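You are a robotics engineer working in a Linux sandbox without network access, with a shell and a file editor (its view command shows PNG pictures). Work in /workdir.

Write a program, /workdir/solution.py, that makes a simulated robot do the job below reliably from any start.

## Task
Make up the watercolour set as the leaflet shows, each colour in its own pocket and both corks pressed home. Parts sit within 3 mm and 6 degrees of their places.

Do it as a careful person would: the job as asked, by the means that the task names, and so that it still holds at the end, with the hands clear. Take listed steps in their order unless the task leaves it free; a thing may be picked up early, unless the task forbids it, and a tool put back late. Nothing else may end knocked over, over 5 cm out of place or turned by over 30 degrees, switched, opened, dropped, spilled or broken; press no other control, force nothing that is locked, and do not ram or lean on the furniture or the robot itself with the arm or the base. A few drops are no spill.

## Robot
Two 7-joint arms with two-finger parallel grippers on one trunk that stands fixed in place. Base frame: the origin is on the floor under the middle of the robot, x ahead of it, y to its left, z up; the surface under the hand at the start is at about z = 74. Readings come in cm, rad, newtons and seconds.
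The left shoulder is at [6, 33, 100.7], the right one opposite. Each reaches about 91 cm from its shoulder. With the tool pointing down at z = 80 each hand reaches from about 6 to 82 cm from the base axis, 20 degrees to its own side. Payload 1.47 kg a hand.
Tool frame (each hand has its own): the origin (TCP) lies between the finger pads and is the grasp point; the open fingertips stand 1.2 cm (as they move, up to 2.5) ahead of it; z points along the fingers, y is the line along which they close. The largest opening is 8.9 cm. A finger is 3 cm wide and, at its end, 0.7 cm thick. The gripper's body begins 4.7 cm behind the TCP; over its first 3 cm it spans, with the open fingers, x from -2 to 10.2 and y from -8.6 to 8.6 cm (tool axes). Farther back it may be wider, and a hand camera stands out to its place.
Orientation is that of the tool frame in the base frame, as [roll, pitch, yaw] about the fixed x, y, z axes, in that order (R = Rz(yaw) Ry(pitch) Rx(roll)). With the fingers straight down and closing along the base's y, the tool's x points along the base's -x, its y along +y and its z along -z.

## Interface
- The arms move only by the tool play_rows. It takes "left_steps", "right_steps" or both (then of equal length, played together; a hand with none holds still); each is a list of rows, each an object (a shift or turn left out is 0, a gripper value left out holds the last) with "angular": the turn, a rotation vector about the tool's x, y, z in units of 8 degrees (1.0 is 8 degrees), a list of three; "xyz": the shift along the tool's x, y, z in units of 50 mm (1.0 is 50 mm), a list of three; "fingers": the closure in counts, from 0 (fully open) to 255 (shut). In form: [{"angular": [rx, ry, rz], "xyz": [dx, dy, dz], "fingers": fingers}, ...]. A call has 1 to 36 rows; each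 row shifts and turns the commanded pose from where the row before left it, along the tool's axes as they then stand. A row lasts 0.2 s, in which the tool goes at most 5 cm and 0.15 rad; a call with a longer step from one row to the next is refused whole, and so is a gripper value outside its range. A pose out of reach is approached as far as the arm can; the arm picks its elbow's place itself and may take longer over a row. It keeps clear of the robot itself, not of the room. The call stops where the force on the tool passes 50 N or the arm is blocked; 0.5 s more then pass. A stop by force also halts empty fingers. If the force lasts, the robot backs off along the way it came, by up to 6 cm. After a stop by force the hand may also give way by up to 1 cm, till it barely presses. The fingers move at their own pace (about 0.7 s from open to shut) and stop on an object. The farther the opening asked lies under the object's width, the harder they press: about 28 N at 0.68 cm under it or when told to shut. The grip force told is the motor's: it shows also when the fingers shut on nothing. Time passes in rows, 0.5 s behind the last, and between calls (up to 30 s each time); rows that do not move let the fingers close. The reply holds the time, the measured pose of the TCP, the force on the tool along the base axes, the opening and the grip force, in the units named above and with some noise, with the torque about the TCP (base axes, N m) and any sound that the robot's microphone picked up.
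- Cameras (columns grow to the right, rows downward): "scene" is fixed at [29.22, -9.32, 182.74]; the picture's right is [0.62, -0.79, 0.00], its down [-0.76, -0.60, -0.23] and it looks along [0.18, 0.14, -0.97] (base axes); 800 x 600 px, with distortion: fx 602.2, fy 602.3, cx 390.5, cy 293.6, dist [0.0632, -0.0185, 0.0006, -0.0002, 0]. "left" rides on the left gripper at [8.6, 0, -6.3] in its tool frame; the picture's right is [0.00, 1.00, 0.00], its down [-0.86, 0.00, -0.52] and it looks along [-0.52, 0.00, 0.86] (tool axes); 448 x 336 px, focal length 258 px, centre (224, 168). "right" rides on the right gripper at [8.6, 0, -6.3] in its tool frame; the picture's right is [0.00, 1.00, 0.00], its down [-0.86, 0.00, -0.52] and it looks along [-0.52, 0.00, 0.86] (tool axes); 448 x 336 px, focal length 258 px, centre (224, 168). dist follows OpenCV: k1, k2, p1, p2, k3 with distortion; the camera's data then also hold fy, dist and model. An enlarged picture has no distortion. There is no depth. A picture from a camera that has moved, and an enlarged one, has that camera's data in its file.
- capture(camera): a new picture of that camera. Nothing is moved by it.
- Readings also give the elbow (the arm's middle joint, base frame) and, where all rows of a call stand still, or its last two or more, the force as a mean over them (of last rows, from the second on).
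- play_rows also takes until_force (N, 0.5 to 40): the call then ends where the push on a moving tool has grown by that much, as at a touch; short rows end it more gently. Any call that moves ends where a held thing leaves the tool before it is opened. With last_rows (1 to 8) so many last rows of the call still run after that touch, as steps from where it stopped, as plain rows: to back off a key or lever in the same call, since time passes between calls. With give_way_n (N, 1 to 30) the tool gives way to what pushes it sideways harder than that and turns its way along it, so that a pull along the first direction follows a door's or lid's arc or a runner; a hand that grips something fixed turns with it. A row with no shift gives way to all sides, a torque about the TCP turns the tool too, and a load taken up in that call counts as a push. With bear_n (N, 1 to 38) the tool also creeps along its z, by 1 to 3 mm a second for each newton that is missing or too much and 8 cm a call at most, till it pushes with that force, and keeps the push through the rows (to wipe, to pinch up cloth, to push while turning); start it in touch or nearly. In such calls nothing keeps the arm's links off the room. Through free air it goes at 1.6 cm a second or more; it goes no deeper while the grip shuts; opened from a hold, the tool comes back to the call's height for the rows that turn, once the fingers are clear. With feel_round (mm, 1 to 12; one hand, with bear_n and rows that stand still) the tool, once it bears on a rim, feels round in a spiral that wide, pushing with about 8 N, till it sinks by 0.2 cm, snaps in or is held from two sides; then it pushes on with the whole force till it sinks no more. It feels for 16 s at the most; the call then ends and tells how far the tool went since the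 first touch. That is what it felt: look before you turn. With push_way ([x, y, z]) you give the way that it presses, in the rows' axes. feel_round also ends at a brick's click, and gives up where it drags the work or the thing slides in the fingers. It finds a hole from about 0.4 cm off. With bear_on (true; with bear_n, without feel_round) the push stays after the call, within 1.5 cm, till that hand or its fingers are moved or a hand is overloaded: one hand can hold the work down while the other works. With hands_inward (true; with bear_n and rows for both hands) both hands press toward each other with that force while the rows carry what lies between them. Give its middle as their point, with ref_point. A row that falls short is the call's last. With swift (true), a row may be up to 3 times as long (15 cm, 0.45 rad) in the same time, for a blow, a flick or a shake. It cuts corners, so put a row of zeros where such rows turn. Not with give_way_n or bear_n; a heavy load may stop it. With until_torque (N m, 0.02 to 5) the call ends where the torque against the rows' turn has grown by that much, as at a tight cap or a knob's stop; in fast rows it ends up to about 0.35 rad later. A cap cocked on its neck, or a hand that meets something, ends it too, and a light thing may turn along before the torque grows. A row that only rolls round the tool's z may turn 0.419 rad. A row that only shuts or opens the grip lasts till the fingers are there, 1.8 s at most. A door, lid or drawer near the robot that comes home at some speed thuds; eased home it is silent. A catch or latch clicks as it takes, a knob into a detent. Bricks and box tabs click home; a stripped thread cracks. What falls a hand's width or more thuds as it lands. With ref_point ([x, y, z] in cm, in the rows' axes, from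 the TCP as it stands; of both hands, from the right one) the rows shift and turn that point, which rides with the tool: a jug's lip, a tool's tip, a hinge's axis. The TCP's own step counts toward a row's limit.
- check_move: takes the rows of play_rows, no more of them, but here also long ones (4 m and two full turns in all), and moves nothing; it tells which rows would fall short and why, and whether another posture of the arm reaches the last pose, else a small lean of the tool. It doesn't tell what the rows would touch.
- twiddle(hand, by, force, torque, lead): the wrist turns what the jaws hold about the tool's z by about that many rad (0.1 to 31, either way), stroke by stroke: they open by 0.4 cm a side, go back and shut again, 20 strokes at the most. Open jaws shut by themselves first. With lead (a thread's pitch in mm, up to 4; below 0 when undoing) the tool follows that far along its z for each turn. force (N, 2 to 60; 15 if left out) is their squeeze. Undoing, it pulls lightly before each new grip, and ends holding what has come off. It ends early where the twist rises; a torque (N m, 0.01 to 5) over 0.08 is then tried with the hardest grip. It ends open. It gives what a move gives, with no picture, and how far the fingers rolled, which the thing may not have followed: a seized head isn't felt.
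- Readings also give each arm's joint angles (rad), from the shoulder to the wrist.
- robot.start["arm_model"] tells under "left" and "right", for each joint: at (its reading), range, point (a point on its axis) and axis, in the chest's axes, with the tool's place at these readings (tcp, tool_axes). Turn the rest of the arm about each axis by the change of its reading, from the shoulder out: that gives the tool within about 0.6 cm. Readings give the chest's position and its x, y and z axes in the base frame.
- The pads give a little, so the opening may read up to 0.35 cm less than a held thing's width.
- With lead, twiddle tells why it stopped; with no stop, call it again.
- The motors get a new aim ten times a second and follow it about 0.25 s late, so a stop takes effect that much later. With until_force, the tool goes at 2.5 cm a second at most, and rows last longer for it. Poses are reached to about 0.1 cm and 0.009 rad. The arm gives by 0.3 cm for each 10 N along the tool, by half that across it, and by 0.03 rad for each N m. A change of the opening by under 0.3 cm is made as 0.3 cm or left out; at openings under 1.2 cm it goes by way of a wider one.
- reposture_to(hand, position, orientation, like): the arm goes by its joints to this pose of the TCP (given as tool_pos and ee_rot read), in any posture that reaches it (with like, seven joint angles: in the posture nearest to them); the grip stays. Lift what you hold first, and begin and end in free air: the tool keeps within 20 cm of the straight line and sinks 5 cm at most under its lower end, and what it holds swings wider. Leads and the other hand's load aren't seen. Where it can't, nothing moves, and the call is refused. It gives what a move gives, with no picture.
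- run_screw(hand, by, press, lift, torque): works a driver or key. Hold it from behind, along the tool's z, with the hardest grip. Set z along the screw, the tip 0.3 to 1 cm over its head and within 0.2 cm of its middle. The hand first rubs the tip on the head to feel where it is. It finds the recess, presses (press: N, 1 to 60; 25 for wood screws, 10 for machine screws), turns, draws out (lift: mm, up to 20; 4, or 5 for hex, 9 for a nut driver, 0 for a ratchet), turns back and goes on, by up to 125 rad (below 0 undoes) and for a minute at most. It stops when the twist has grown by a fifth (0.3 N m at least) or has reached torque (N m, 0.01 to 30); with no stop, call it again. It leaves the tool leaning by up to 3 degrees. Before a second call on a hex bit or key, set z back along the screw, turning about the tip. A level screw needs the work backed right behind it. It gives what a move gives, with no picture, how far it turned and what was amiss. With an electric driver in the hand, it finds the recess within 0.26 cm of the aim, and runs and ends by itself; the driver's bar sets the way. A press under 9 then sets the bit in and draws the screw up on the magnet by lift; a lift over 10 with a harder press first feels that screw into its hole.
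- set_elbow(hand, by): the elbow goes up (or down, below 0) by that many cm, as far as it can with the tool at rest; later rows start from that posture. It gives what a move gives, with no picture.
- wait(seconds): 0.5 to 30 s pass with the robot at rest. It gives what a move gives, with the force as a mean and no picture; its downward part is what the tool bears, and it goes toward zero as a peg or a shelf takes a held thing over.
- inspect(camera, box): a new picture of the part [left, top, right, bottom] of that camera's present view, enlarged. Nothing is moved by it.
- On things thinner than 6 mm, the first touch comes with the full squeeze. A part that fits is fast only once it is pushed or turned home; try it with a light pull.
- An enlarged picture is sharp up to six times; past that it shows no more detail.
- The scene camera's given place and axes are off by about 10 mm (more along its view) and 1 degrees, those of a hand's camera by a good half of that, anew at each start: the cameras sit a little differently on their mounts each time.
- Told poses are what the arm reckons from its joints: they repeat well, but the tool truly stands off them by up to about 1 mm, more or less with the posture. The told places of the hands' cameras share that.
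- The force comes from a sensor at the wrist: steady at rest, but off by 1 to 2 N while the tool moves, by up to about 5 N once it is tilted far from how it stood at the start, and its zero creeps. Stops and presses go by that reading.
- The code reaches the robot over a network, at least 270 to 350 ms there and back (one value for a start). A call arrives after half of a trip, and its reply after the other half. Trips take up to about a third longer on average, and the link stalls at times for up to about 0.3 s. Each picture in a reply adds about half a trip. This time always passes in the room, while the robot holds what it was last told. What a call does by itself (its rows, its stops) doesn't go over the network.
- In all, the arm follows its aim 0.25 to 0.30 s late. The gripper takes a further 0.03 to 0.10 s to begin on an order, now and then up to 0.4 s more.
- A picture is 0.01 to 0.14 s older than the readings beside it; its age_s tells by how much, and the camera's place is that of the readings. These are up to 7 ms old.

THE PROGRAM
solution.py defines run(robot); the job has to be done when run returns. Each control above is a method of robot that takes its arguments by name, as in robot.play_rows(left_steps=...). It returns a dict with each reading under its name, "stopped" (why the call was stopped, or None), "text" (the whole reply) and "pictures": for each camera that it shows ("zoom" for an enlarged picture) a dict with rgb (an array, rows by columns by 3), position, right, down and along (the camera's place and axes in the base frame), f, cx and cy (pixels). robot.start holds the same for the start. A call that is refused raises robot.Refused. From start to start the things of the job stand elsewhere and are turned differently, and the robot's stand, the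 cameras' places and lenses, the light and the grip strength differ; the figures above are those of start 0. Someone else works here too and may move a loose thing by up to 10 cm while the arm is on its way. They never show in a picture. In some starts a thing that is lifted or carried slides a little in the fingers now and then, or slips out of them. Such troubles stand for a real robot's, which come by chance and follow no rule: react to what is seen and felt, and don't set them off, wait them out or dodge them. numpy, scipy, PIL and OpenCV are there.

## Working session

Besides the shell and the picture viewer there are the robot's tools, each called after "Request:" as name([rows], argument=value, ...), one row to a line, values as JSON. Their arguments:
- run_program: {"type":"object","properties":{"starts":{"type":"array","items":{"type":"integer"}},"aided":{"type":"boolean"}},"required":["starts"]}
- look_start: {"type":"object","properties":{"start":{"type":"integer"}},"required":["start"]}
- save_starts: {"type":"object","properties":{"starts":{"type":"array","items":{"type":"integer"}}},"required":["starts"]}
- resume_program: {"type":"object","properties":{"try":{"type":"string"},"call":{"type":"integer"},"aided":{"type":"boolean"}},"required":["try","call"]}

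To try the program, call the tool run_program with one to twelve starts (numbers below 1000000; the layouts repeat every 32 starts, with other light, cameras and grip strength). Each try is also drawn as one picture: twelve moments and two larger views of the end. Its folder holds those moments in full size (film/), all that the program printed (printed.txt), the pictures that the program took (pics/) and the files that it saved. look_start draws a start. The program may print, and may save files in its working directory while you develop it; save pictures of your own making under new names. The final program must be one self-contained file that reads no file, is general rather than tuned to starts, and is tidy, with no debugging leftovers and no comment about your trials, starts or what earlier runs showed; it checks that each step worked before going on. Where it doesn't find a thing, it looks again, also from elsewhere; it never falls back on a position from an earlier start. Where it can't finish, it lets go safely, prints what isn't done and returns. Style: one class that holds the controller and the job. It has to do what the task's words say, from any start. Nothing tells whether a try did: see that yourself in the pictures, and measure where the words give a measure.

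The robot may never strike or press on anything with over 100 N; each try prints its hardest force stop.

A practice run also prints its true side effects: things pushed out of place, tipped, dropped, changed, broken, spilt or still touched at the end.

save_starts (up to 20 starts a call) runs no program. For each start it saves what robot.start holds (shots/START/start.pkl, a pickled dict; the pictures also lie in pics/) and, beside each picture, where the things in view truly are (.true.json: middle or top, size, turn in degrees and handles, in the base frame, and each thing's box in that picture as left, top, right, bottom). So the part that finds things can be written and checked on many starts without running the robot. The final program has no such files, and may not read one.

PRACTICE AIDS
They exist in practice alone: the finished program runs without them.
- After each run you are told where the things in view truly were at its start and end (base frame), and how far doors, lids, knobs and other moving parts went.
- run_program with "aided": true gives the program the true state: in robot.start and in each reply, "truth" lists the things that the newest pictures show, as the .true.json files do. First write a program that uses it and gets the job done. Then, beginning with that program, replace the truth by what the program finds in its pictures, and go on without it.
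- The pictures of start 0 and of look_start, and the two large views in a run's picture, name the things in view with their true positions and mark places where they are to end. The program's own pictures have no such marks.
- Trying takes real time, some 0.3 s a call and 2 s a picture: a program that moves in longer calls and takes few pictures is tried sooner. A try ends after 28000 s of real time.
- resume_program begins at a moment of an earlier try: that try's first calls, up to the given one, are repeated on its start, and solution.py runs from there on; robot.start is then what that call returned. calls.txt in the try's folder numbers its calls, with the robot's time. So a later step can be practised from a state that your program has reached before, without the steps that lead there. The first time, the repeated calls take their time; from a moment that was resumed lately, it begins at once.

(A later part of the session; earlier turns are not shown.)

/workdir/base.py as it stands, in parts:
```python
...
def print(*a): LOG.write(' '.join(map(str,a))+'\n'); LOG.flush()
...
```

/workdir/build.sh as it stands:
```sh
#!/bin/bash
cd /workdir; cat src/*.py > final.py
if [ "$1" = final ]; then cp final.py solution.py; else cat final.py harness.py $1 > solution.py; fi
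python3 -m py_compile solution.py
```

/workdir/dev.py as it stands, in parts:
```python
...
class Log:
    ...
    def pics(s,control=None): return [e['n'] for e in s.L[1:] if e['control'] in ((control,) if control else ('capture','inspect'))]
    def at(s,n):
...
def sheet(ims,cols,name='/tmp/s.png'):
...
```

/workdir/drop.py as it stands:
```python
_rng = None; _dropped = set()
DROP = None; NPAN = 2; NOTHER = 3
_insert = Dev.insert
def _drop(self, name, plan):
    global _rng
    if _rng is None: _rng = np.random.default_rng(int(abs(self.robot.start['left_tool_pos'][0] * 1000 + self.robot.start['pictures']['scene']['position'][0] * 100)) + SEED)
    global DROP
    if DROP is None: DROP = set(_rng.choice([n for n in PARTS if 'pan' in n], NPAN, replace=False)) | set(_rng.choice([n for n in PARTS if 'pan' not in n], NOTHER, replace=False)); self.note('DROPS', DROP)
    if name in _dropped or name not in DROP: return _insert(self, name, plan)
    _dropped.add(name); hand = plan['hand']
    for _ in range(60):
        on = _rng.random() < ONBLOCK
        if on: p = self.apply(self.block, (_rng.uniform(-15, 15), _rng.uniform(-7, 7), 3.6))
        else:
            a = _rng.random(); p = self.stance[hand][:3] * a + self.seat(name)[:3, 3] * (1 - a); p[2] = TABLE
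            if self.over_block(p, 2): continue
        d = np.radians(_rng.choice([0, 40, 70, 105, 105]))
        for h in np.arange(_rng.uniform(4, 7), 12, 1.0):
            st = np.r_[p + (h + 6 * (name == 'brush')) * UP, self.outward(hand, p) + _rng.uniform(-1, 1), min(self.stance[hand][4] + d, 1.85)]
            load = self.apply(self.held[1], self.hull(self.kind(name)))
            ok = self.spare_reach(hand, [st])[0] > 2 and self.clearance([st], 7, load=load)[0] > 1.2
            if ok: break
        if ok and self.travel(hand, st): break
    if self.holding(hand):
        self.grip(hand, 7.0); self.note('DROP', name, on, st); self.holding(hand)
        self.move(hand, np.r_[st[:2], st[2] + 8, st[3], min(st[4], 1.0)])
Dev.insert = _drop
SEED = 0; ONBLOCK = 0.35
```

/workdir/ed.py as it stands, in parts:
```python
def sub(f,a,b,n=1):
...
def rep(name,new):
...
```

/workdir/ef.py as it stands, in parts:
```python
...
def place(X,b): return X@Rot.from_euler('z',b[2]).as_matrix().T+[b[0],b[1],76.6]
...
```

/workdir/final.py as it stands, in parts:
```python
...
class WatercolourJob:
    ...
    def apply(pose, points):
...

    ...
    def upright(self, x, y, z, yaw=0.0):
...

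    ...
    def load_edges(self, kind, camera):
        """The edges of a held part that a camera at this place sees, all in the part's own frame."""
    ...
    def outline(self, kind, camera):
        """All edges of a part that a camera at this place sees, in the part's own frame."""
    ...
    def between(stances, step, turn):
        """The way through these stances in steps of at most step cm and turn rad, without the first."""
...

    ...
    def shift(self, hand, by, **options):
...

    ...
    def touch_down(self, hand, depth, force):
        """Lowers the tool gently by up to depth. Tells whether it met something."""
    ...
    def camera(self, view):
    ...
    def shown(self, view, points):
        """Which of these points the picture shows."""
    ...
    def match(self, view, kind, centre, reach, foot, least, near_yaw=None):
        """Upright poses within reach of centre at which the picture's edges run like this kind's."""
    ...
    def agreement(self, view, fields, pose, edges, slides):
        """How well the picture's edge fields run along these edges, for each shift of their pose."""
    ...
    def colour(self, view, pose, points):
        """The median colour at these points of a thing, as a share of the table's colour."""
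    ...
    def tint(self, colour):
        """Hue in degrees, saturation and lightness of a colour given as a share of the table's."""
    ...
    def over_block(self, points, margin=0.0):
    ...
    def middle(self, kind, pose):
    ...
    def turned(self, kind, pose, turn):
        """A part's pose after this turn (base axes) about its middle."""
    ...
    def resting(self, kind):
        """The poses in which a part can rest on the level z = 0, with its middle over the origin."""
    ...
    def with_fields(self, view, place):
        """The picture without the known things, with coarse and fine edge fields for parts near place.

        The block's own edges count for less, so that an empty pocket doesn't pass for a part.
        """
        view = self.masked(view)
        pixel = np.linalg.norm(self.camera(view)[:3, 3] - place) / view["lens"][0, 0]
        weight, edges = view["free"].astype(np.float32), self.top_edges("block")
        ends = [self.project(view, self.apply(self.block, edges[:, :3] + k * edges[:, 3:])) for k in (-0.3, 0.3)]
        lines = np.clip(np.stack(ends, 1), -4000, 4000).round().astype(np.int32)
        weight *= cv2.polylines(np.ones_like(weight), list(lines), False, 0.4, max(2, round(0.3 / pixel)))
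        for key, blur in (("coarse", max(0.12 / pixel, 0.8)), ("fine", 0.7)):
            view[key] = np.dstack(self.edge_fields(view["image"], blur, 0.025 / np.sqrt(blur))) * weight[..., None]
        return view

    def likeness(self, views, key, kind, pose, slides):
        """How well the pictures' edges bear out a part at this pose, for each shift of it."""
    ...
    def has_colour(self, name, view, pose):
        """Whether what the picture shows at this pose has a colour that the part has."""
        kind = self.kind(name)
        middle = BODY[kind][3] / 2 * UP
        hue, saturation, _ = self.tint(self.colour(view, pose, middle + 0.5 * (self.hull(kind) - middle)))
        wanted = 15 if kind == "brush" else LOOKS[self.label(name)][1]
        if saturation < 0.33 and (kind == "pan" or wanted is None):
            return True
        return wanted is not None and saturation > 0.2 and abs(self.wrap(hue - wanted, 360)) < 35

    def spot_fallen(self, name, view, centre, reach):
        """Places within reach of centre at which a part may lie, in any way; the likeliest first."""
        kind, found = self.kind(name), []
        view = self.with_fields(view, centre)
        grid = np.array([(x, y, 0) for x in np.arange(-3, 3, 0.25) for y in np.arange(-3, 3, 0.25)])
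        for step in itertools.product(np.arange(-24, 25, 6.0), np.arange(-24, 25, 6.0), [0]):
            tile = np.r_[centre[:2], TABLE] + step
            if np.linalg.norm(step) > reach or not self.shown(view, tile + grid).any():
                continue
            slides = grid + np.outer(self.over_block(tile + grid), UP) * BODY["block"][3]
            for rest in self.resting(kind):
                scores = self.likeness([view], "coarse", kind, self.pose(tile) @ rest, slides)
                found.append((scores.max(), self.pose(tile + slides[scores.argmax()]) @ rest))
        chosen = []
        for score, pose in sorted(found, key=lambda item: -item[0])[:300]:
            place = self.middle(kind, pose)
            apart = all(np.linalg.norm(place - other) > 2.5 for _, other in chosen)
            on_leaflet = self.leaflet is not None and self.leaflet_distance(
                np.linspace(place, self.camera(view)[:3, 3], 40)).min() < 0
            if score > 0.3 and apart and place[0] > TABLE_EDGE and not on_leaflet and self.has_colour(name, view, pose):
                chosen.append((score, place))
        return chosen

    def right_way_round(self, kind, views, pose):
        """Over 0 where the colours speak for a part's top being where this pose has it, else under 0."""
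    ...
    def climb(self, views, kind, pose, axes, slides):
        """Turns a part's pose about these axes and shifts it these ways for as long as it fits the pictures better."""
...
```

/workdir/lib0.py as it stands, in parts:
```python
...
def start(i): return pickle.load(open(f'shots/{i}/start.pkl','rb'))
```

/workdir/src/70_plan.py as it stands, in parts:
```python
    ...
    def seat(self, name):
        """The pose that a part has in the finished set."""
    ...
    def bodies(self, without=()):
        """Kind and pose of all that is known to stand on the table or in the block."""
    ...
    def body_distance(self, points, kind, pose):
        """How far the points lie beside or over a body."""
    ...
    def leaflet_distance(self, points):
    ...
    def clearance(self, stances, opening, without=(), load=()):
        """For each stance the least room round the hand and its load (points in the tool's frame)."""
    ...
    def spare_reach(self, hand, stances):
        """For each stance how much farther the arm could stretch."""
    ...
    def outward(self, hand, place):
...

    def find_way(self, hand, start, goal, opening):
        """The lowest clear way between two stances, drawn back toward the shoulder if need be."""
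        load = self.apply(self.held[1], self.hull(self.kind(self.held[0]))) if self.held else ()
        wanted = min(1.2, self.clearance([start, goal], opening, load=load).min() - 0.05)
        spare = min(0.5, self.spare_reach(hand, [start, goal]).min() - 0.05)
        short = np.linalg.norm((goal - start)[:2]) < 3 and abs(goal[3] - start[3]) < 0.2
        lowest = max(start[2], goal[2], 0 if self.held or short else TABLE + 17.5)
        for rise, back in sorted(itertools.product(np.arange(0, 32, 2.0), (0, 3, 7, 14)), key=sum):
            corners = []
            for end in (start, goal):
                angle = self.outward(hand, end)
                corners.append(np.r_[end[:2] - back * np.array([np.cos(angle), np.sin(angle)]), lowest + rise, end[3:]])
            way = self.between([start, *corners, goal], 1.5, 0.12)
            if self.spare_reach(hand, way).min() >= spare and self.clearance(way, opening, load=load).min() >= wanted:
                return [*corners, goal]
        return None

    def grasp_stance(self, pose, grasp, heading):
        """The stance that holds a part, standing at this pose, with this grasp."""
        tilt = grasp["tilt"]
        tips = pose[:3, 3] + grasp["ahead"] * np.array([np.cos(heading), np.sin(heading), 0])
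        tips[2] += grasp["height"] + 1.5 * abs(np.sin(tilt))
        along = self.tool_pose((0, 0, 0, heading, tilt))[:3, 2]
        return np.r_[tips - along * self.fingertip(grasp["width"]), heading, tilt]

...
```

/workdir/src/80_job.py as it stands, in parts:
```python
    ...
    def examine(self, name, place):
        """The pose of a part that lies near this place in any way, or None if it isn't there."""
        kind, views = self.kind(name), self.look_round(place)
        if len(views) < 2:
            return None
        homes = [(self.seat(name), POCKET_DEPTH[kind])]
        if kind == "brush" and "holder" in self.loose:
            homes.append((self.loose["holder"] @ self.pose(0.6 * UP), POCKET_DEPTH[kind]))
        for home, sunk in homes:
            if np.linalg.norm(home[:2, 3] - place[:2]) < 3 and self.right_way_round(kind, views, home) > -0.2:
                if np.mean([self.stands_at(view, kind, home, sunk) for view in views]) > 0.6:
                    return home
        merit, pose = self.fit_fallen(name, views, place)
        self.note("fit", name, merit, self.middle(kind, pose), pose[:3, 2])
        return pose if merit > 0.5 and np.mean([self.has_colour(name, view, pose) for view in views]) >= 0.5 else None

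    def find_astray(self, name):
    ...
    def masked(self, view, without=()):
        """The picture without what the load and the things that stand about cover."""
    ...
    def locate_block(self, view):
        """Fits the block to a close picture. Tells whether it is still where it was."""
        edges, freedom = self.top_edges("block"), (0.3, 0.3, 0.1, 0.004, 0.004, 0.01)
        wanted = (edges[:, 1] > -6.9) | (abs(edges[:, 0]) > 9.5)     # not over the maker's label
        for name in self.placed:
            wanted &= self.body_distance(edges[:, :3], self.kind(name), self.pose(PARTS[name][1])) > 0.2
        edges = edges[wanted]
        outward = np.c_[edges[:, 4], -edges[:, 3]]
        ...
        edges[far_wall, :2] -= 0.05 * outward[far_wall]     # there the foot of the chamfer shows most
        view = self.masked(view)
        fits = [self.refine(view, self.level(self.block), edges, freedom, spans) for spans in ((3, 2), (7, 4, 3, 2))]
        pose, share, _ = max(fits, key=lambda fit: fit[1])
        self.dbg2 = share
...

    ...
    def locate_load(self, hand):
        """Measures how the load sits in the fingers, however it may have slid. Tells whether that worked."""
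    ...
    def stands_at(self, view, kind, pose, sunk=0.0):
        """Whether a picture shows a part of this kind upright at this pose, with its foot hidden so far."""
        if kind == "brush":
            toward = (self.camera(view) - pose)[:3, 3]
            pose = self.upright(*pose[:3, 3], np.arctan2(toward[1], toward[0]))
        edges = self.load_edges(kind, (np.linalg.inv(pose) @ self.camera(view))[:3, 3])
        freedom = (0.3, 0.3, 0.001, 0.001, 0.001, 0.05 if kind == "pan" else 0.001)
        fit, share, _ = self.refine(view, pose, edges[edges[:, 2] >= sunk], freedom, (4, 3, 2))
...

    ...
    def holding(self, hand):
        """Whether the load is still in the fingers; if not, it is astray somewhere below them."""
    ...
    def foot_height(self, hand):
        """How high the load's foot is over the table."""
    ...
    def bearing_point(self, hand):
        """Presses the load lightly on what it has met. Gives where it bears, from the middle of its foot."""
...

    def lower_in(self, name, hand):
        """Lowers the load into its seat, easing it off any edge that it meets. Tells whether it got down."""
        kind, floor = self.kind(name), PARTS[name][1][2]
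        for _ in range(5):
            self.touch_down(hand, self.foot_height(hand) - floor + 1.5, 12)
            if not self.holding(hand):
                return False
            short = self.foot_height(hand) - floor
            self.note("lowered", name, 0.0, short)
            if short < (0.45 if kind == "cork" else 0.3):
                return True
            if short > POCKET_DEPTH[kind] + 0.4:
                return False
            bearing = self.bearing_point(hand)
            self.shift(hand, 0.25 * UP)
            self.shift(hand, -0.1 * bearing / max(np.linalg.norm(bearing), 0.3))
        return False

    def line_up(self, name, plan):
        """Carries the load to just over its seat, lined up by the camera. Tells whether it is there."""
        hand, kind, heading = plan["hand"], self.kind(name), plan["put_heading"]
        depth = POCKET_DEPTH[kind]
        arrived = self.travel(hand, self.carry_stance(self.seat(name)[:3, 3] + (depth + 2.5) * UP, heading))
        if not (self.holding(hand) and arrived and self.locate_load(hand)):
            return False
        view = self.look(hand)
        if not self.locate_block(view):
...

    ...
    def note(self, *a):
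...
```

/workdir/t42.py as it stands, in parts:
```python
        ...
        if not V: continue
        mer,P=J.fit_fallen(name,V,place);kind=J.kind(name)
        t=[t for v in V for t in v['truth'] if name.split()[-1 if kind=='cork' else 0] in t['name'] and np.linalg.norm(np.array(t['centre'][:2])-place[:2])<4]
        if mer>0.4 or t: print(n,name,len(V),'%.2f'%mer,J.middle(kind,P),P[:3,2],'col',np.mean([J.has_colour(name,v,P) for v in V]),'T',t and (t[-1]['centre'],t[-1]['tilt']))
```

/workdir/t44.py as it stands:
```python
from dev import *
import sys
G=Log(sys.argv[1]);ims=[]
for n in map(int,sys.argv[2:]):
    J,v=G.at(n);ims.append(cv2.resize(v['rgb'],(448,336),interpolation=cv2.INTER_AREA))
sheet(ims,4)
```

```bash
cd /workdir && cat > e54.py <<'E'
from ed import *
rep('find_way','''
    def find_way(self, hand, start, goal, opening):
        """The lowest clear way between two stances, drawn back toward the shoulder if need be.

        Where an end is tight, the way has to gain room as it leaves that spot sideways.
        """
        load = self.apply(self.held[1], self.hull(self.kind(self.held[0]))) if self.held else ()
        ends = np.array([start, goal])
        tight = self.clearance(ends, opening, load=load) - 0.05
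        spare = min(0.5, self.spare_reach(hand, ends).min() - 0.05)
        short = np.linalg.norm((goal - start)[:2]) < 3 and abs(goal[3] - start[3]) < 0.2
        lowest = max(start[2], goal[2], 0 if self.held or short else TABLE + 17.5)
        for rise, back in sorted(itertools.product(np.arange(0, 32, 2.0), (0, 3, 7, 14)), key=sum):
            corners = []
            for end in ends:
                angle = self.outward(hand, end)
                corners.append(np.r_[end[:2] - back * np.array([np.cos(angle), np.sin(angle)]), lowest + rise, end[3:]])
            way = np.array(self.between([start, *corners, goal], 1.5, 0.12))
            gained = np.linalg.norm(way[:, None, :2] - ends[:, :2], axis=2) * np.where(tight < 0, 2.0, 0.2)
            wanted = np.minimum((tight + gained).min(1), 1.2)
            if self.spare_reach(hand, way).min() >= spare and (self.clearance(way, opening, load=load) >= wanted).all():
                return [*corners, goal]
        return None
''')
rep('lower_in','''
    def lower_in(self, name, hand):
        """Lowers the load into its seat, easing it off any edge that it meets; else lifts it out again.

        Tells whether it got down.
        """
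        kind, floor = self.kind(name), PARTS[name][1][2]
        for _ in range(5):
            self.touch_down(hand, self.foot_height(hand) - floor + 1.5, 12)
            if not self.holding(hand):
                break
            short = self.foot_height(hand) - floor
            self.note("lowered", name, 0.0, short)
            if short < {"cork": 0.45, "brush": 0.7}.get(kind, 0.3):
                return True
            if short > POCKET_DEPTH[kind] + 0.4:
                break
            bearing = self.bearing_point(hand)
            self.shift(hand, 0.25 * UP)
            self.shift(hand, -(0.16 if kind == "brush" else 0.1) * bearing / max(np.linalg.norm(bearing), 0.3))
        self.shift(hand, (POCKET_DEPTH[kind] + 2) * UP, step=1.0)
        return False
''')
sub('80','''        if not (self.holding(hand) and arrived and self.locate_load(hand)):
            return False
''','''        end_on = self.stance[hand][4] > 1.0     # the camera looks along the load and can't measure it
        if not (self.holding(hand) and arrived and (end_on or self.locate_load(hand))):
            return False
''')
sub('75','''        """The picture without the known things, with coarse and fine edge fields for parts near place.
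''','''        """The picture with coarse and fine edge fields for parts near place.
''')
sub('75','''        view = self.masked(view)
        pixel =''','''        view = dict(view)
        pixel =''')
sub('75','view = self.with_fields(view, centre)','view = self.with_fields(self.masked(view), centre)')
rep('fit_fallen','''
    def room_at(self, points):
        """How far these points lie from the nearest thing that is known."""
        distances = [self.body_distance(points, kind, pose) for kind, pose in self.bodies()]
        return np.min(distances + ([] if self.leaflet is None else [self.leaflet_distance(points)]), 0)

    def fit_fallen(self, name, views, place):
        """The merit and the pose of the best fit of a part, lying in any way near place, to these pictures."""
        kind = self.kind(name)
        views = [self.with_fields(view, place) for view in views]
        levels = np.arange(1.7, 6.2 if kind == "cork" else 4.2, 0.4) if self.over_block(place, 2.0) else []
        span = np.arange(-2, 2.1, 0.25)
        grid = np.array(list(itertools.product(span, span, (0, *levels))))
        cube = np.array(list(itertools.product((-1, 0, 1), repeat=3)))
        starts, fits = [], []
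        for rest in self.resting(kind):
            pose = self.pose((*place[:2], TABLE)) @ rest
            scores = self.likeness(views, "coarse", kind, pose, grid) - (self.room_at(self.middle(kind, pose) + grid) < -0.1)
            starts.append((scores.max(), self.pose(grid[scores.argmax()]) @ pose))
        for _, pose in sorted(starts, key=lambda item: -item[0])[:8]:
            flat = self.climb(views, kind, pose, UP[None], cube if len(levels) else cube[cube[:, 2] == 0])
            for pose, doubt in ((flat, 0.0), (self.climb(views, kind, flat, np.eye(3), cube), 0.06)):
                hull = self.apply(pose, self.hull(kind))
                floats = doubt and self.room_at(np.linspace(hull, hull[::-1], 7)).min() > 0.7
                if floats or hull[:, 2].min() < TABLE - 0.3 or self.room_at(self.middle(kind, pose)) < -0.2:
                    continue
                for option in (pose, self.turned(kind, pose, np.pi * pose[:3, 1])):
                    merit = self.likeness(views, "fine", kind, option, np.zeros((1, 3)))[0]
                    fits.append((merit - doubt + 0.15 * self.right_way_round(kind, views, option), merit, option))
        return max(fits, key=lambda fit: fit[0], default=(0, 0, pose))[1:]
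''')
sub('drop.py','min(self.stance[hand][4] + d, 1.85)','min(self.stance[hand][4] + d, 1.25)')
E
python3 e54.py
sed -i 's/if mer>0.4 or t: print/if mer>0.4 or t or not V[0]["truth"]: print/' t42.py
(python3 t42.py 014_start0 015_start28 > /tmp/a.txt & python3 t42.py 015_start3 015_start30 > /tmp/b.txt; wait); cut -c1-120 /tmp/a.txt /tmp/b.txt | sed -E 's/ +/ /g; s/T \[\]//; s/col 1.0//'
```

```text
66 yellow pan 3 0.67 [47.92 -8.41 77.36] [0. 0. 1.]  T ([48.0, -8.4, 77.5], 0)
85 yellow pan 4 0.19 [ 40.57 -31.63 74.9 ] [-0. 0. 1.]  T ([40.8, -31.8, 78.9], 0)
90 yellow pan 1 0.49 [45.94 -9.11 77.68] [-0.18 0.98 0.11]  
138 yellow pan 2 0.52 [ 40.82 -31.58 75.3 ] [-0.92 0.38 0. ]  T ([40.8, -31.8, 78.9], 0)
156 yellow pan 3 0.74 [ 43.38 -36.1 75.3 ] [ 0.66 -0.75 -0. ]  T ([43.4, -36.2, 75.3], 90)
174 yellow pan 3 0.74 [ 45.69 -36.36 74.9 ] [-0. 0. -1.]  T ([45.6, -36.4, 74.9], 180)
192 yellow pan 4 0.67 [ 44.33 -36.56 75.3 ] [ 1. -0.04 -0. ]  T ([44.3, -36.6, 75.3], 90)
311 orange pan 4 0.64 [ 58.71 -24.62 75.8 ] [ 0.75 -0.66 0. ]  T ([58.8, -24.7, 75.8], 90)
327 orange pan 2 0.65 [ 45.2 -33.5 75.8] [ 0.88 -0.47 0. ]  T ([45.1, -33.6, 75.8], 90)
345 orange pan 4 0.73 [ 44. -33.09 74.9 ] [0. 0. 1.]  T ([44.0, -33.2, 74.9], 0)
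382 red pan 3 0.71 [ 49.31 -20.35 77.48] [0. 0. 1.]  T ([49.3, -20.4, 77.5], 0)
398 red pan 2 0.81 [ 45.18 -33.55 74.9 ] [0. 0. 1.]  T ([45.1, -33.6, 74.9], 0)
436 pink pan 4 0.59 [66.21 -3.97 74.9 ] [ 0. 0. -1.]  T ([66.2, -4.0, 74.9], 180)
607 pink pan 4 0.76 [ 44.53 -33.32 75.3 ] [-0.92 0.39 0. ]  T ([44.5, -33.3, 75.3], 90)
668 black pan 2 0.79 [60.17 10.38 75.3 ] [-0.66 0.75 0. ]  T ([60.3, 10.4, 75.3], 90)
687 black pan 4 0.70 [52.19 23.63 74.9 ] [ 0. -0. 1.]  T ([52.2, 23.6, 74.9], 0)
723 teal jar 4 0.65 [45.47 -6.96 78.54] [0. 0. 1.] col 0.75 T ([45.6, -7.0, 78.6], 0)
745 teal jar 4 0.71 [ 51.83 -36.56 76. ] [ 0. -0. -1.]  T ([51.7, -36.6, 76.0], 180)
775 teal jar 3 0.74 [ 41.74 -37.53 75.9 ] [-0.99 0.13 0. ]  T ([41.7, -37.6, 75.9], 90)
809 teal jar 4 0.72 [ 42.76 -36.73 76. ] [0. 0. 1.]  T ([42.7, -36.7, 76.0], 0)
986 first cork 4 0.76 [66.85 -5.42 75.05] [0. 0. 1.]  T ([66.8, -5.4, 75.0], 0)
1025 dish 4 0.76 [ 56.45 -16.18 77.69] [0. 0. 1.]  T ([56.4, -16.2, 77.5], 0)
1046 dish 3 0.47 [50.42 36.39 76.6 ] [-1. 0. 0.]  
1109 brush 3 0.72 [ 38.18 -10.96 74.6 ] [-0.39 -0.92 0. ] col 0.6666666666666666 T ([38.2, -10.9, 74.6], 90)
150 green pan 3 0.79 [42.21 19.63 74.9 ] [ 0. 0. -1.]  
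169 green pan 4 0.82 [41.99 18.98 75.3 ] [-0.25 -0.97 -0. ]  
190 green pan 3 0.85 [41.9 18.9 74.9] [0. 0. 1.]  
247 black pan 1 0.93 [73.08 -8.3 74.9 ] [-0. 0. -1.]  
269 black pan 4 0.83 [ 49.52 -24.56 75.3 ] [ 0.1 -1. 0. ]  
288 black pan 4 0.87 [ 49.58 -24.9 74.9 ] [0. 0. 1.]  
322 teal jar 4 0.69 [54.23 -9.28 78.66] [0. 0. 1.]  
341 teal jar 4 0.71 [ 41.62 -13.35 76. ] [0. 0. 1.]  
377 grey jar 4 0.60 [46.55 2.24 75.9 ] [ 0.87 -0.49 0. ]  
402 grey jar 2 0.59 [43.45 2.72 76. ] [0. 0. 1.]  
456 second cork 4 0.75 [ 49.27 -30.67 75.05] [0. 0. 1.]  
78 orange pan 4 0.78 [56.8 -5.03 75.3 ] [ 0.98 -0.19 0. ]  
100 orange pan 4 0.78 [61.56 -0.79 74.9 ] [0. 0. 1.]  
189 blue pan 4 0.74 [46.48 -9.78 77.92] [ 0.17 -0.99 0. ]  
211 blue pan 4 0.84 [61.68 5.67 74.9 ] [0. 0. 1.]  
299 grey jar 4 0.52 [44.68 -3.74 79.44] [-0.66 -0.75 0. ]  
307 grey jar 4 0.13 [ 35.21 -13.45 76. ] [ 0. 0. -1.]  
315 grey jar 4 0.14 [31.17 -3.82 75.9 ] [ 0.13 -0.99 0. ]  
336 grey jar 4 0.17 [35.27 0.53 75.9 ] [ 1. -0.03 0. ]  
380 dish 4 0.85 [ 69.92 -42.73 74.95] [0. 0. 1.]  
414 brush 4 0.73 [ 58.67 -27.95 74.6 ] [-0.92 -0.38 0. ]  
434 brush 4 0.77 [ 58.31 -30.99 74.6 ] [-0.01 -1. 0. ] col 0.5 
489 grey jar 4 0.16 [31.69 -4.37 75.9 ] [ 0.1 -1. 0. ]  
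507 grey jar 4 0.17 [ 35.32 -16.05 76. ] [ 0. -0. -1.]  
528 grey jar 4 0.16 [28.52 11.63 76. ] [-0. -0. -1.]  
536 grey jar 4 0.36 [44.19 5.56 76.52] [-0.1 -0.96 -0.26] col 0.5 
66 yellow pan 4 0.76 [70.88 -2.44 77.92] [ 0.22 -0.96 -0.16]  
90 yellow pan 4 0.83 [ 66.32 -47.87 74.9 ] [-0. -0. 1.]  
126 orange pan 4 0.80 [80.42 -4.03 75.38] [ 0.99 0.06 -0.13]  
146 orange pan 4 0.83 [54.09 1.25 74.9 ] [ 0. 0. -1.]  
165 orange pan 4 0.77 [53.92 0.94 75.3 ] [0.66 0.75 0. ]  
316 teal jar 4 0.64 [ 79.54 -12.1 75.9 ] [ 0.66 -0.75 0. ]  
335 teal jar 4 0.72 [49.94 -6.59 75.9 ] [-0.62 0.79 0. ]  
395 grey jar 4 0.86 [79.9 -3.86 76. ] [ 0. -0. -1.]  
417 grey jar 4 0.53 [59.57 13.13 75.9 ] [0.22 0.98 0. ]  
438 grey jar 4 0.65 [60. 12.23 76. ] [0. 0. 1.]  
495 first cork 4 0.79 [77.74 -2.66 75.05] [0. 0. 1.]  
514 first cork 4 0.74 [49.86 -3.97 75.05] [0. 0. 1.]  
```

```bash
cd /workdir && cat > t45.py <<'E'
from dev import *
import re
m=load();ims=[]
def lk(J,v,P):
    w=J.with_fields(v,P[:3,3]);cam=(np.linalg.inv(P)@J.camera(w))[:3,3]
    E=J.outline('brush',cam);E=E[E[:,2]>2.5];vis=J.shown(w,J.apply(P,E[:,:3]))
    sl=np.array([(x,y,0) for x in np.arange(-.3,.31,.06) for y in np.arange(-.3,.31,.06)])
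    return round(vis.mean(),2),round(J.agreement(w,w['fine'],P,E[vis],sl).max(),2) if vis.any() else None
for run in ('015_start28','015_start30','015_start3','012_start11','012_start18','011_start4','010_start1','010_start2'):
    G=Log(run,m);ls=[l for l in open(f'runs/{run}/out.txt') if 'insert brush' in l]
    if not ls: continue
    n=int(re.match(r'\[(\d+)',ls[-1])[1]);n=[k for k in G.pics() if k<=n][-1];J,v=G.at(n);P=J.seat('brush');print(run,n,lk(J,v,P));ims.append(v['rgb'])
G=Log('015_start25',m)
for n in (612,614,616,618):
    J,v=G.at(n);print('neg',n,lk(J,v,J.loose['holder']@J.pose((0,0,.6))))
for n in (646,648,650,652):
    J,v=G.at(n);print('neg',n,lk(J,v,J.seat('brush')))
sheet(ims,4)
E
python3 t45.py | sed 's/np.float64//g'
```

```text
015_start28 503 ((1.0), (0.75))
015_start30 580 ((1.0), (0.74))
015_start3 467 ((0.68), (0.69))
012_start18 261 ((1.0), (0.76))
011_start4 286 ((1.0), (0.74))
010_start1 297 ((1.0), (0.65))
010_start2 313 ((1.0), (0.74))
neg 612 ((0.96), (0.01))
neg 614 ((0.94), (-0.13))
neg 616 ((0.96), (0.05))
neg 618 ((0.96), (0.1))
neg 646 ((1.0), (0.18))
neg 648 ((1.0), (0.09))
neg 650 ((1.0), (-0.02))
neg 652 ((1.0), (-0.01))
```

```bash
cd /workdir && cat > e55.py <<'E'
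from ed import *
sub('75','''        hue, saturation, _ = self.tint(self.colour(view, pose, middle + 0.5 * (self.hull(kind) - middle)))
''','''        points = np.linspace(UP, 7 * UP, 13) if kind == "brush" else middle + 0.5 * (self.hull(kind) - middle)
        hue, saturation, _ = self.tint(self.colour(view, pose, points))
''')
sub('80','''        return pose if merit > 0.5 and np.mean([self.has_colour(name, view, pose) for view in views]) >= 0.5 else None
''','''        coloured = np.mean([self.has_colour(name, view, pose) for view in views]) >= 0.5
        return pose if coloured and merit > (0.42 if kind == "jar" else 0.5) else None
''')
sub('80','''        if kind == "brush":
            toward = (self.camera(view) - pose)[:3, 3]
            pose = self.upright(*pose[:3, 3], np.arctan2(toward[1], toward[0]))
        edges = self.load_edges(kind, (np.linalg.inv(pose) @ self.camera(view))[:3, 3])
''','''        camera = (np.linalg.inv(pose) @ self.camera(view))[:3, 3]
        if kind == "brush":
            edges = self.outline(kind, camera)
            edges = edges[(edges[:, 2] > POCKET_DEPTH[kind]) & self.shown(view, self.apply(pose, edges[:, :3]))]
            slides = np.array(list(itertools.product(*[np.linspace(-0.36, 0.36, 13)] * 2, [0])))
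            fields = self.with_fields(view, pose[:3, 3])["fine"]
            return len(edges) > 12 and self.agreement(view, fields, pose, edges, slides).max() > 0.42
        edges = self.load_edges(kind, camera)
''')
sub('80','''                if np.mean([self.stands_at(view, kind, home, sunk) for view in views]) > 0.6:''','''                if np.mean([self.stands_at(view, kind, home, sunk) for view in views]) > 0.55:''')
E
python3 e55.py; cat > t46.py <<'E'
from dev import *
m=load()
for run,n,c,a in (('015_start3',414,(58.67,-27.95),(-.92,-.38)),('015_start3',434,(58.31,-30.99),(-.01,-1)),('014_start0',1109,(38.18,-10.96),(-.39,-.92)),('015_start25',495,(77.89,23.06),(.38,-.93)),('015_start25',628,(51.63,-11.36),(-.91,-.41))):
    G=Log(run,m)
    for k in [k for k in G.pics() if k<=n][-5:]:
        J,v=G.at(k);P=J.pose((*c,74.6))@J.upright(0,0,0,np.arctan2(a[1],a[0]))@J.pose(turn=(0,np.pi/2,0))@J.pose((0,0,-6.3))
        print(np.array(J.tint(J.colour(v,P,np.linspace(m.UP,7*m.UP,13))))[:2],end='')
    print()
E
python3 t46.py; python3 t23.py 015_start28 213 232 | cut -c1-150| sed -E 's/ +/ /g'; grep -E "^\[(21[3-9]|22[0-9]|23[0-5]) " runs/015_start28/out.txt | cut -c1-300 | sed -E 's/ +/ /g'; python3 t44.py 015_start28 216 218 220 222 224 226 235 237
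```

```text
[5.65 0.59][8.57 0.75][6.12 0.74][5.01 0.57][15.12  0.72]
[5.52 0.66][9.22 0.81][5.88 0.65][7.68 0.73][3.85 0.56]
[59.01  0.15][3.77 0.59][7.67 0.7 ][35.38  0.37][8.12 0.73]
[9.32 0.68][7.93 0.74][6.21 0.61][14.62  0.66][10.7   0.65]
[1.67 0.62][7.57 0.7 ][6.81 0.76][0.23 0.43][10.52  0.63]
213 play_rows left 1 {} [66.67 -0.33 82.15] [ 3.14 -0.8 0.4 ] F [-0.4 0.1 0.3] op 4.39 q [ 0.45 0.77 0.28 1.55 -1.33 0.87 1.96] 
214 play_rows left 3 {} [66.66 -0.28 90.18] [ 3.14 -0.8 0.4 ] F [-0.6 -0.3 0.4] op 4.39 q [ 0.43 0.64 0.31 1.56 -1.22 0.93 1.82] 
215 play_rows left 11 {} [69.57 -0.24 98.6 ] [ 3.14 -0.31 -0.49] F [ 0. 0.6 -0.3] op 8.88 q [ 0.04 0.76 0.74 1.16 -0.58 1.09 0.26] 
216 capture
217 play_rows left 11 {} [74.76 3.69 86.61] [ 3.14 -0.42 -1.34] F [-0.2 0.8 -0.2] op 8.88 q [-0.11 1.15 0.92 0.96 -0.52 1.04 -0.84] 
218 capture
219 play_rows left 8 {} [74.39 2.1 86.88] [-3.14 -0.31 -0.89] F [-0.2 0.6 -0.1] op 8.88 q [-0.01 1.05 0.77 1.03 -0.6 0.98 -0.26] 
220 capture
221 play_rows left 8 {} [73.98 1.64 86.74] [ 3.14 -0.32 -0.44] F [-0.4 0. 0.1] op 8.88 q [ 0.07 0.97 0.64 1.12 -0.65 0.91 0.28] 
222 capture
223 play_rows left 8 {} [73.81 0.96 86.87] [ 3.14 -0.32 0.01] F [-0.4 0.3 -0.6] op 8.88 q [ 0.2 0.97 0.52 1.03 -0.68 1. 0.79] 
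224 capture
225 play_rows left 8 {} [72.9 -0.25 86.6 ] [ 3.14 -0.42 0.47] F [-0.3 0. -0.2] op 8.88 q [ 0.39 0.99 0.33 0.96 -0.72 1.09 1.32] 
226 capture
227 play_rows left 11 {} [74.28 1.16 82.28] [-3.14 -0.58 -0.16] F [-0.8 0.1 -0.6] op 5.57 q [ 0.17 0.89 0.37 1.4 -0.95 0.47 0.94] 
228 play_rows left 1 {} [74.19 1.1 81.18] [-3.14 -0.58 -0.16] F [-1. 0.4 -0.1] op 5.57 q [ 0.18 0.91 0.36 1.39 -0.96 0.45 0.96] 
229 play_rows left 9 {'until_force': 5} [74.21 1.09 77.18] [-3.14 -0.58 -0.16] F [-0.7 0.2 -0.3] op 5.57 q [ 0.19 0.99 0.34 1.36 -1.04 0.41 1.0
230 play_rows left 1 {} [74.2 1.11 77.15] [-3.14 -0.58 -0.16] F [-0.7 0.3 -0.3] op 2.76 q [ 0.19 0.99 0.34 1.36 -1.04 0.41 1.03] 
231 play_rows left 1 {} [74.2 1.1 77.16] [-3.14 -0.58 -0.16] F [-0.8 0.2 -0.3] op 4.37 q [ 0.19 0.99 0.34 1.36 -1.04 0.41 1.03] 
232 play_rows left 2 {} [74.13 1.12 82.08] [-3.14 -0.58 -0.16] F [-0.4 0. -1.1] op 4.37 q [ 0.16 0.9 0.39 1.4 -0.98 0.48 0.96] 
[213 498s] holding LOST 4.39
[216 503s] spots ((0.65 [75.54 0.81 74.9 ]) (0.50 [71.04 2.81 75.3 ]) (0.52 [ 71.04 -10.44 75.3 ]) (0.50 [71.04 7.56 75.3 ]))
[226 528s] fit black pan 0.86 [75.34 0.89 74.5 ] [-0.1 0. -1. ]
[226 528s] examine black pan [75.54 0.81 74.9 ] ([75.34 0.89 74.5 ] [-0.1 0. -1. ]) 
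[226 528s] turn plan {cost:25.86 hand:left stance:[74.42 1.04 77.03 -0.17 0.58] upright:-2.47 inside:<-0.04 0.00 1.92 y-180.0 t38.4> width:3.60 play:2.00 goal:[67.58 28.18 77.39 -1.51 -0.58]}
[231 544s] holding LOST 4.37
[232 545s] take black pan False 4.37
[232 545s] retrieve black pan True 66.44
[234 548s] spots ((0.59 [73.42 -8.3 75.8 ]) (0.49 [75.92 5.2 75.3 ]) (0.43 [75.92 9.95 75.8 ]) (0.41 [82.17 3.95 74.9 ]))Traceback (most recent call last):
  File "/workdir/t44.py", line 5, in <module>
    J,v=G.at(n);ims.append(cv2.resize(v['rgb'],(448,336),interpolation=cv2.INTER_AREA))
        ~~~~^^^
  File "/workdir/dev.py", line 15, in at
    vars(J).update(pickle.loads(pickle.dumps(e['state'])))
    ~~~~~~~~~~~~~~^^^^^^^^^^^^^^^^^^^^^^^^^^^^^^^^^^^^^^^^
TypeError: 'NoneType' object is not iterable
```

```bash
cd /workdir && sed -i 's/^DROP = None; NPAN = 2; NOTHER = 3/DROP = None; NPAN = 2; NOTHER = 4/; s/^SEED = 0; ONBLOCK = 0.35/SEED = 1; ONBLOCK = 0.4/; s/; self.note(.DROPS., DROP)//' drop.py && ./build.sh drop.py
```

```text
(no output)
```

Request:
run_program(starts=[6,7,10,12,13], aided=true)

```text
start 6: the program ran to its end; ended at 1271 s after 530 calls; force stops 0; side effects: ps jar teal on the floor; picture: runs/018_start6/film.png
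truly, at the start (base frame, cm): beech paint block middle [50.6, -11.3, 76.1], turned 140.0 degrees; yellow paint pan middle [46.9, 12.1, 74.9], turned -60.0 degrees; orange paint pan middle [70.4, 2.5, 74.9], turned -177.0 degrees; red paint pan middle [38.4, 25.1, 74.9], turned -136.0 degrees; pink paint pan middle [46.4, 26.3, 74.9], turned 52.0 degrees; purple paint pan middle [70.3, 14.7, 74.9], turned -29.0 degrees; blue paint pan middle [55.1, 12.5, 74.9], turned -34.0 degrees; green paint pan middle [60.3, 29.5, 74.9], turned 80.0 degrees; black paint pan middle [59.9, 23.4, 74.9], turned -42.0 degrees; teal water jar middle [42.8, -30.3, 76.0], turned -13.0 degrees; grey water jar middle [78.7, -40.9, 76.0], turned -46.0 degrees; mixing dish middle [41.5, -53.2, 74.9], turned -112.0 degrees; wash brush middle [54.9, -36.8, 80.9], turned -98.0 degrees; cork stopper middle [61.9, -33.7, 75.0], turned 81.0 degrees; cork stopper middle [44.1, -42.2, 75.0], turned -127.0 degrees; drilled brush block middle [54.9, -36.8, 75.5], turned -98.0 degrees
truly, at the end (base frame, cm): beech paint block middle [50.6, -11.3, 76.1], turned 140.0 degrees; yellow paint pan middle [57.3, -21.4, 76.7], turned -40.0 degrees; orange paint pan middle [54.2, -18.8, 76.7], turned 139.0 degrees; red paint pan middle [51.1, -16.2, 76.7], turned 140.0 degrees; pink paint pan middle [48.1, -13.7, 76.7], turned -40.0 degrees; green paint pan middle [55.6, -11.0, 76.7], turned -40.0 degrees; black paint pan middle [52.5, -8.5, 76.7], turned -40.0 degrees; grey water jar middle [39.5, -6.5, 77.8], turned -3.0 degrees; mixing dish middle [48.1, -4.5, 76.7], turned -154.0 degrees; cork stopper middle [61.9, -33.7, 75.0], turned 81.0 degrees; drilled brush block middle [54.9, -36.8, 75.5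], turned -98.0 degrees
Not done: teal jar, first cork

start 7: the program ran to its end; ended at 1320 s after 509 calls; force stops 0; side effects: ps jar teal on the floor; picture: runs/018_start7/film.png
truly, at the start (base frame, cm): beech paint block middle [57.5, -7.2, 76.1], turned 87.0 degrees; yellow paint pan middle [75.5, 13.8, 74.9], turned 29.0 degrees; orange paint pan middle [38.3, 2.8, 74.9], turned -28.0 degrees; red paint pan middle [63.4, 30.6, 74.9], turned 175.0 degrees; pink paint pan middle [40.9, 15.4, 74.9], turned -169.0 degrees; purple paint pan middle [47.4, 16.5, 74.9], turned -72.0 degrees; blue paint pan middle [44.2, -3.0, 74.9], turned -5.0 degrees; green paint pan middle [53.7, 24.8, 74.9], turned 86.0 degrees; black paint pan middle [57.6, 17.2, 74.9], turned -1.0 degrees; teal water jar middle [70.8, -12.7, 76.0], turned 96.0 degrees; grey water jar middle [37.9, -33.4, 76.0], turned -24.0 degrees; mixing dish middle [63.5, -48.3, 74.9], turned -100.0 degrees; wash brush middle [58.0, -33.2, 80.9], turned -75.0 degrees; cork stopper middle [47.8, -27.3, 75.0], turned 61.0 degrees; cork stopper middle [72.4, -34.4, 75.0], turned 116.0 degrees; drilled brush block middle [58.0, -33.2, 75.5], turned -75.0 degrees
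truly, at the end (base frame, cm): beech paint block middle [57.5, -7.2, 76.1], turned 87.0 degrees; yellow paint pan middle [53.5, -18.6, 76.7], turned 87.0 degrees; orange paint pan middle [53.7, -14.6, 76.7], turned -93.0 degrees; red paint pan middle [53.9, -10.6, 76.7], turned 87.0 degrees; pink paint pan middle [54.2, -6.6, 76.7], turned 86.0 degrees; purple paint pan middle [60.2, -18.9, 76.7], turned -94.0 degrees; blue paint pan middle [60.5, -14.9, 76.7], turned 87.0 degrees; green paint pan middle [60.7, -11.0, 76.7], turned 87.0 degrees; black paint pan middle [61.0, -6.9, 76.7], turned 87.0 degrees; grey water jar middle [54.6, 4.6, 77.8], turned 75.0 degrees; mixing dish middle [61.5, -1.0, 76.7], turned -40.0 degrees; wash brush middle [61.8, 5.0, 82.1], turned -166.0 degrees; cork stopper middle [54.6, 4.6, 80.0], turned 91.0 degrees; cork stopper middle [72.4, -34.4, 75.0], turned 116.0 degrees; drilled brush block middle [58.0, -33.2, 75.5], turned -75.0 degrees
Not done: teal jar, first cork

start 10: the program ran to its end; ended at 1376 s after 602 calls; force stops 0; side effects: none; picture: runs/018_start10/film.png
truly, at the start (base frame, cm): beech paint block middle [54.8, -11.9, 76.1], turned -86.0 degrees; yellow paint pan middle [37.6, 25.0, 74.9], turned -174.0 degrees; orange paint pan middle [41.0, 9.2, 74.9], turned -62.0 degrees; red paint pan middle [47.3, 25.9, 74.9], turned 43.0 degrees; pink paint pan middle [39.0, -4.1, 74.9], turned 31.0 degrees; purple paint pan middle [50.2, 36.8, 74.9], turned -156.0 degrees; blue paint pan middle [63.1, 27.2, 74.9], turned 106.0 degrees; green paint pan middle [72.5, 22.7, 74.9], turned -53.0 degrees; black paint pan middle [61.5, 15.0, 74.9], turned 74.0 degrees; teal water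 jar middle [73.1, -17.8, 76.0], turned -50.0 degrees; grey water jar middle [49.8, -39.7, 76.0], turned 152.0 degrees; mixing dish middle [79.1, -33.6, 74.9], turned 122.0 degrees; wash brush middle [60.2, -35.3, 80.9], turned -78.0 degrees; cork stopper middle [46.8, -48.5, 75.0], turned 177.0 degrees; cork stopper middle [41.9, -17.1, 75.0], turned -151.0 degrees; drilled brush block middle [60.2, -35.3, 75.5], turned -78.0 degrees
truly, at the end (base frame, cm): beech paint block middle [54.9, -11.9, 76.1], turned -85.0 degrees; yellow paint pan middle [57.4, -0.1, 76.7], turned 94.0 degrees; orange paint pan middle [57.7, -4.1, 76.7], turned -86.0 degrees; red paint pan middle [58.0, -8.1, 76.7], turned -86.0 degrees; pink paint pan middle [58.3, -12.1, 76.7], turned 94.0 degrees; purple paint pan middle [50.6, -0.6, 76.7], turned 95.0 degrees; blue paint pan middle [50.9, -4.6, 76.7], turned 95.0 degrees; green paint pan middle [51.2, -8.6, 76.7], turned -86.0 degrees; black paint pan middle [51.5, -12.6, 76.7], turned 95.0 degrees; teal water jar middle [58.9, -17.2, 77.8], turned -69.0 degrees; grey water jar middle [59.4, -23.1, 77.8], turned 161.0 degrees; mixing dish middle [51.9, -18.6, 76.7], turned -35.0 degrees; wash brush middle [52.3, -24.6, 82.1], turned -66.0 degrees; cork stopper middle [59.4, -23.1, 80.0], turned 163.0 degrees; cork stopper middle [58.9, -17.2, 80.0], turned -85.0 degrees; drilled brush block middle [60.3, -35.3, 75.5], turned -79.0 degrees

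start 12: the program ran to its end; ended at 1418 s after 575 calls; force stops 0; side effects: none; picture: runs/018_start12/film.png
truly, at the start (base frame, cm): beech paint block middle [56.3, -17.7, 76.1], turned -88.0 degrees; yellow paint pan middle [67.8, 5.8, 74.9], turned 129.0 degrees; orange paint pan middle [53.7, 3.8, 74.9], turned -84.0 degrees; red paint pan middle [38.1, 5.9, 74.9], turned -125.0 degrees; pink paint pan middle [38.8, -9.4, 74.9], turned -113.0 degrees; purple paint pan middle [43.4, -15.9, 74.9], turned -176.0 degrees; blue paint pan middle [65.3, 15.5, 74.9], turned 50.0 degrees; green paint pan middle [43.1, 21.7, 74.9], turned 106.0 degrees; black paint pan middle [36.9, 17.2, 74.9], turned -175.0 degrees; teal water jar middle [70.2, -27.0, 76.0], turned 67.0 degrees; grey water jar middle [43.7, -34.9, 76.0], turned -105.0 degrees; mixing dish middle [55.9, -54.0, 74.9], turned 87.0 degrees; wash brush middle [59.1, -41.9, 80.9], turned -91.0 degrees; cork stopper middle [43.8, -22.7, 75.0], turned -169.0 degrees; cork stopper middle [46.0, -45.8, 75.0], turned -164.0 degrees; drilled brush block middle [59.1, -41.9, 75.5], turned -91.0 degrees
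truly, at the end (base frame, cm): beech paint block middle [56.4, -17.7, 76.1], turned -88.0 degrees; yellow paint pan middle [59.4, -6.0, 76.7], turned 92.0 degrees; orange paint pan middle [59.6, -10.0, 76.7], turned -88.0 degrees; red paint pan middle [59.7, -14.0, 76.7], turned -88.0 degrees; pink paint pan middle [59.8, -17.9, 76.7], turned -88.0 degrees; purple paint pan middle [52.7, -6.2, 76.7], turned 92.0 degrees; blue paint pan middle [52.7, -10.2, 76.7], turned -88.0 degrees; green paint pan middle [52.8, -14.2, 76.7], turned 92.0 degrees; black paint pan middle [52.9, -18.2, 76.7], turned 92.0 degrees; teal water jar middle [60.2, -23.1, 77.8], turned 14.0 degrees; grey water jar middle [60.4, -29.1, 77.8], turned -56.0 degrees; mixing dish middle [53.0, -24.2, 76.7], turned -105.0 degrees; wash brush middle [53.2, -30.2, 82.1], turned 33.0 degrees; cork stopper middle [60.2, -23.1, 80.0], turned 3.0 degrees; cork stopper middle [60.4, -29.1, 80.0], turned -141.0 degrees; drilled brush block middle [59.1, -42.0, 75.5], turned -90.0 degrees

start 13: the program ran to its end; ended at 1810 s after 728 calls; force stops 0; side effects: none; picture: runs/018_start13/film.png
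truly, at the start (base frame, cm): beech paint block middle [55.9, -13.9, 76.1], turned -87.0 degrees; yellow paint pan middle [44.3, 11.6, 74.9], turned 2.0 degrees; orange paint pan middle [65.9, 8.3, 74.9], turned 76.0 degrees; red paint pan middle [47.0, 35.0, 74.9], turned 88.0 degrees; pink paint pan middle [52.8, 18.6, 74.9], turned 70.0 degrees; purple paint pan middle [39.2, 22.2, 74.9], turned 65.0 degrees; blue paint pan middle [70.5, -10.1, 74.9], turned -179.0 degrees; green paint pan middle [41.9, -18.1, 74.9], turned 49.0 degrees; black paint pan middle [65.8, 26.1, 74.9], turned 72.0 degrees; teal water jar middle [71.6, -19.8, 76.0], turned -54.0 degrees; grey water jar middle [37.0, -40.0, 76.0], turned -94.0 degrees; mixing dish middle [54.1, -47.0, 74.9], turned -82.0 degrees; wash brush middle [56.0, -37.0, 80.9], turned -107.0 degrees; cork stopper middle [44.5, -26.1, 75.0], turned 174.0 degrees; cork stopper middle [40.1, -0.8, 75.0], turned 150.0 degrees; drilled brush block middle [56.0, -37.0, 75.5], turned -107.0 degrees
truly, at the end (base frame, cm): beech paint block middle [56.0, -13.9, 76.1], turned -87.0 degrees; yellow paint pan middle [58.7, -2.2, 76.7], turned -87.0 degrees; orange paint pan middle [58.9, -6.2, 76.7], turned 93.0 degrees; red paint pan middle [59.2, -10.1, 76.7], turned -87.0 degrees; pink paint pan middle [59.4, -14.1, 76.7], turned -87.0 degrees; purple paint pan middle [51.9, -2.6, 76.7], turned 93.0 degrees; blue paint pan middle [52.2, -6.5, 76.7], turned 93.0 degrees; green paint pan middle [52.4, -10.5, 76.7], turned 93.0 degrees; black paint pan middle [52.6, -14.5, 76.7], turned -87.0 degrees; teal water jar middle [60.0, -19.3, 77.8], turned -129.0 degrees; grey water jar middle [60.2, -25.2, 77.8], turned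 147.0 degrees; mixing dish middle [52.8, -20.4, 76.7], turned 5.0 degrees; wash brush middle [53.1, -26.5, 82.1], turned 59.0 degrees; cork stopper middle [59.9, -19.3, 80.0], turned 179.0 degrees; cork stopper middle [58.3, -22.3, 77.6], turned 125.0 degrees; drilled brush block middle [56.0, -37.0, 75.5], turned -107.0 degrees
Not done: second cork
```

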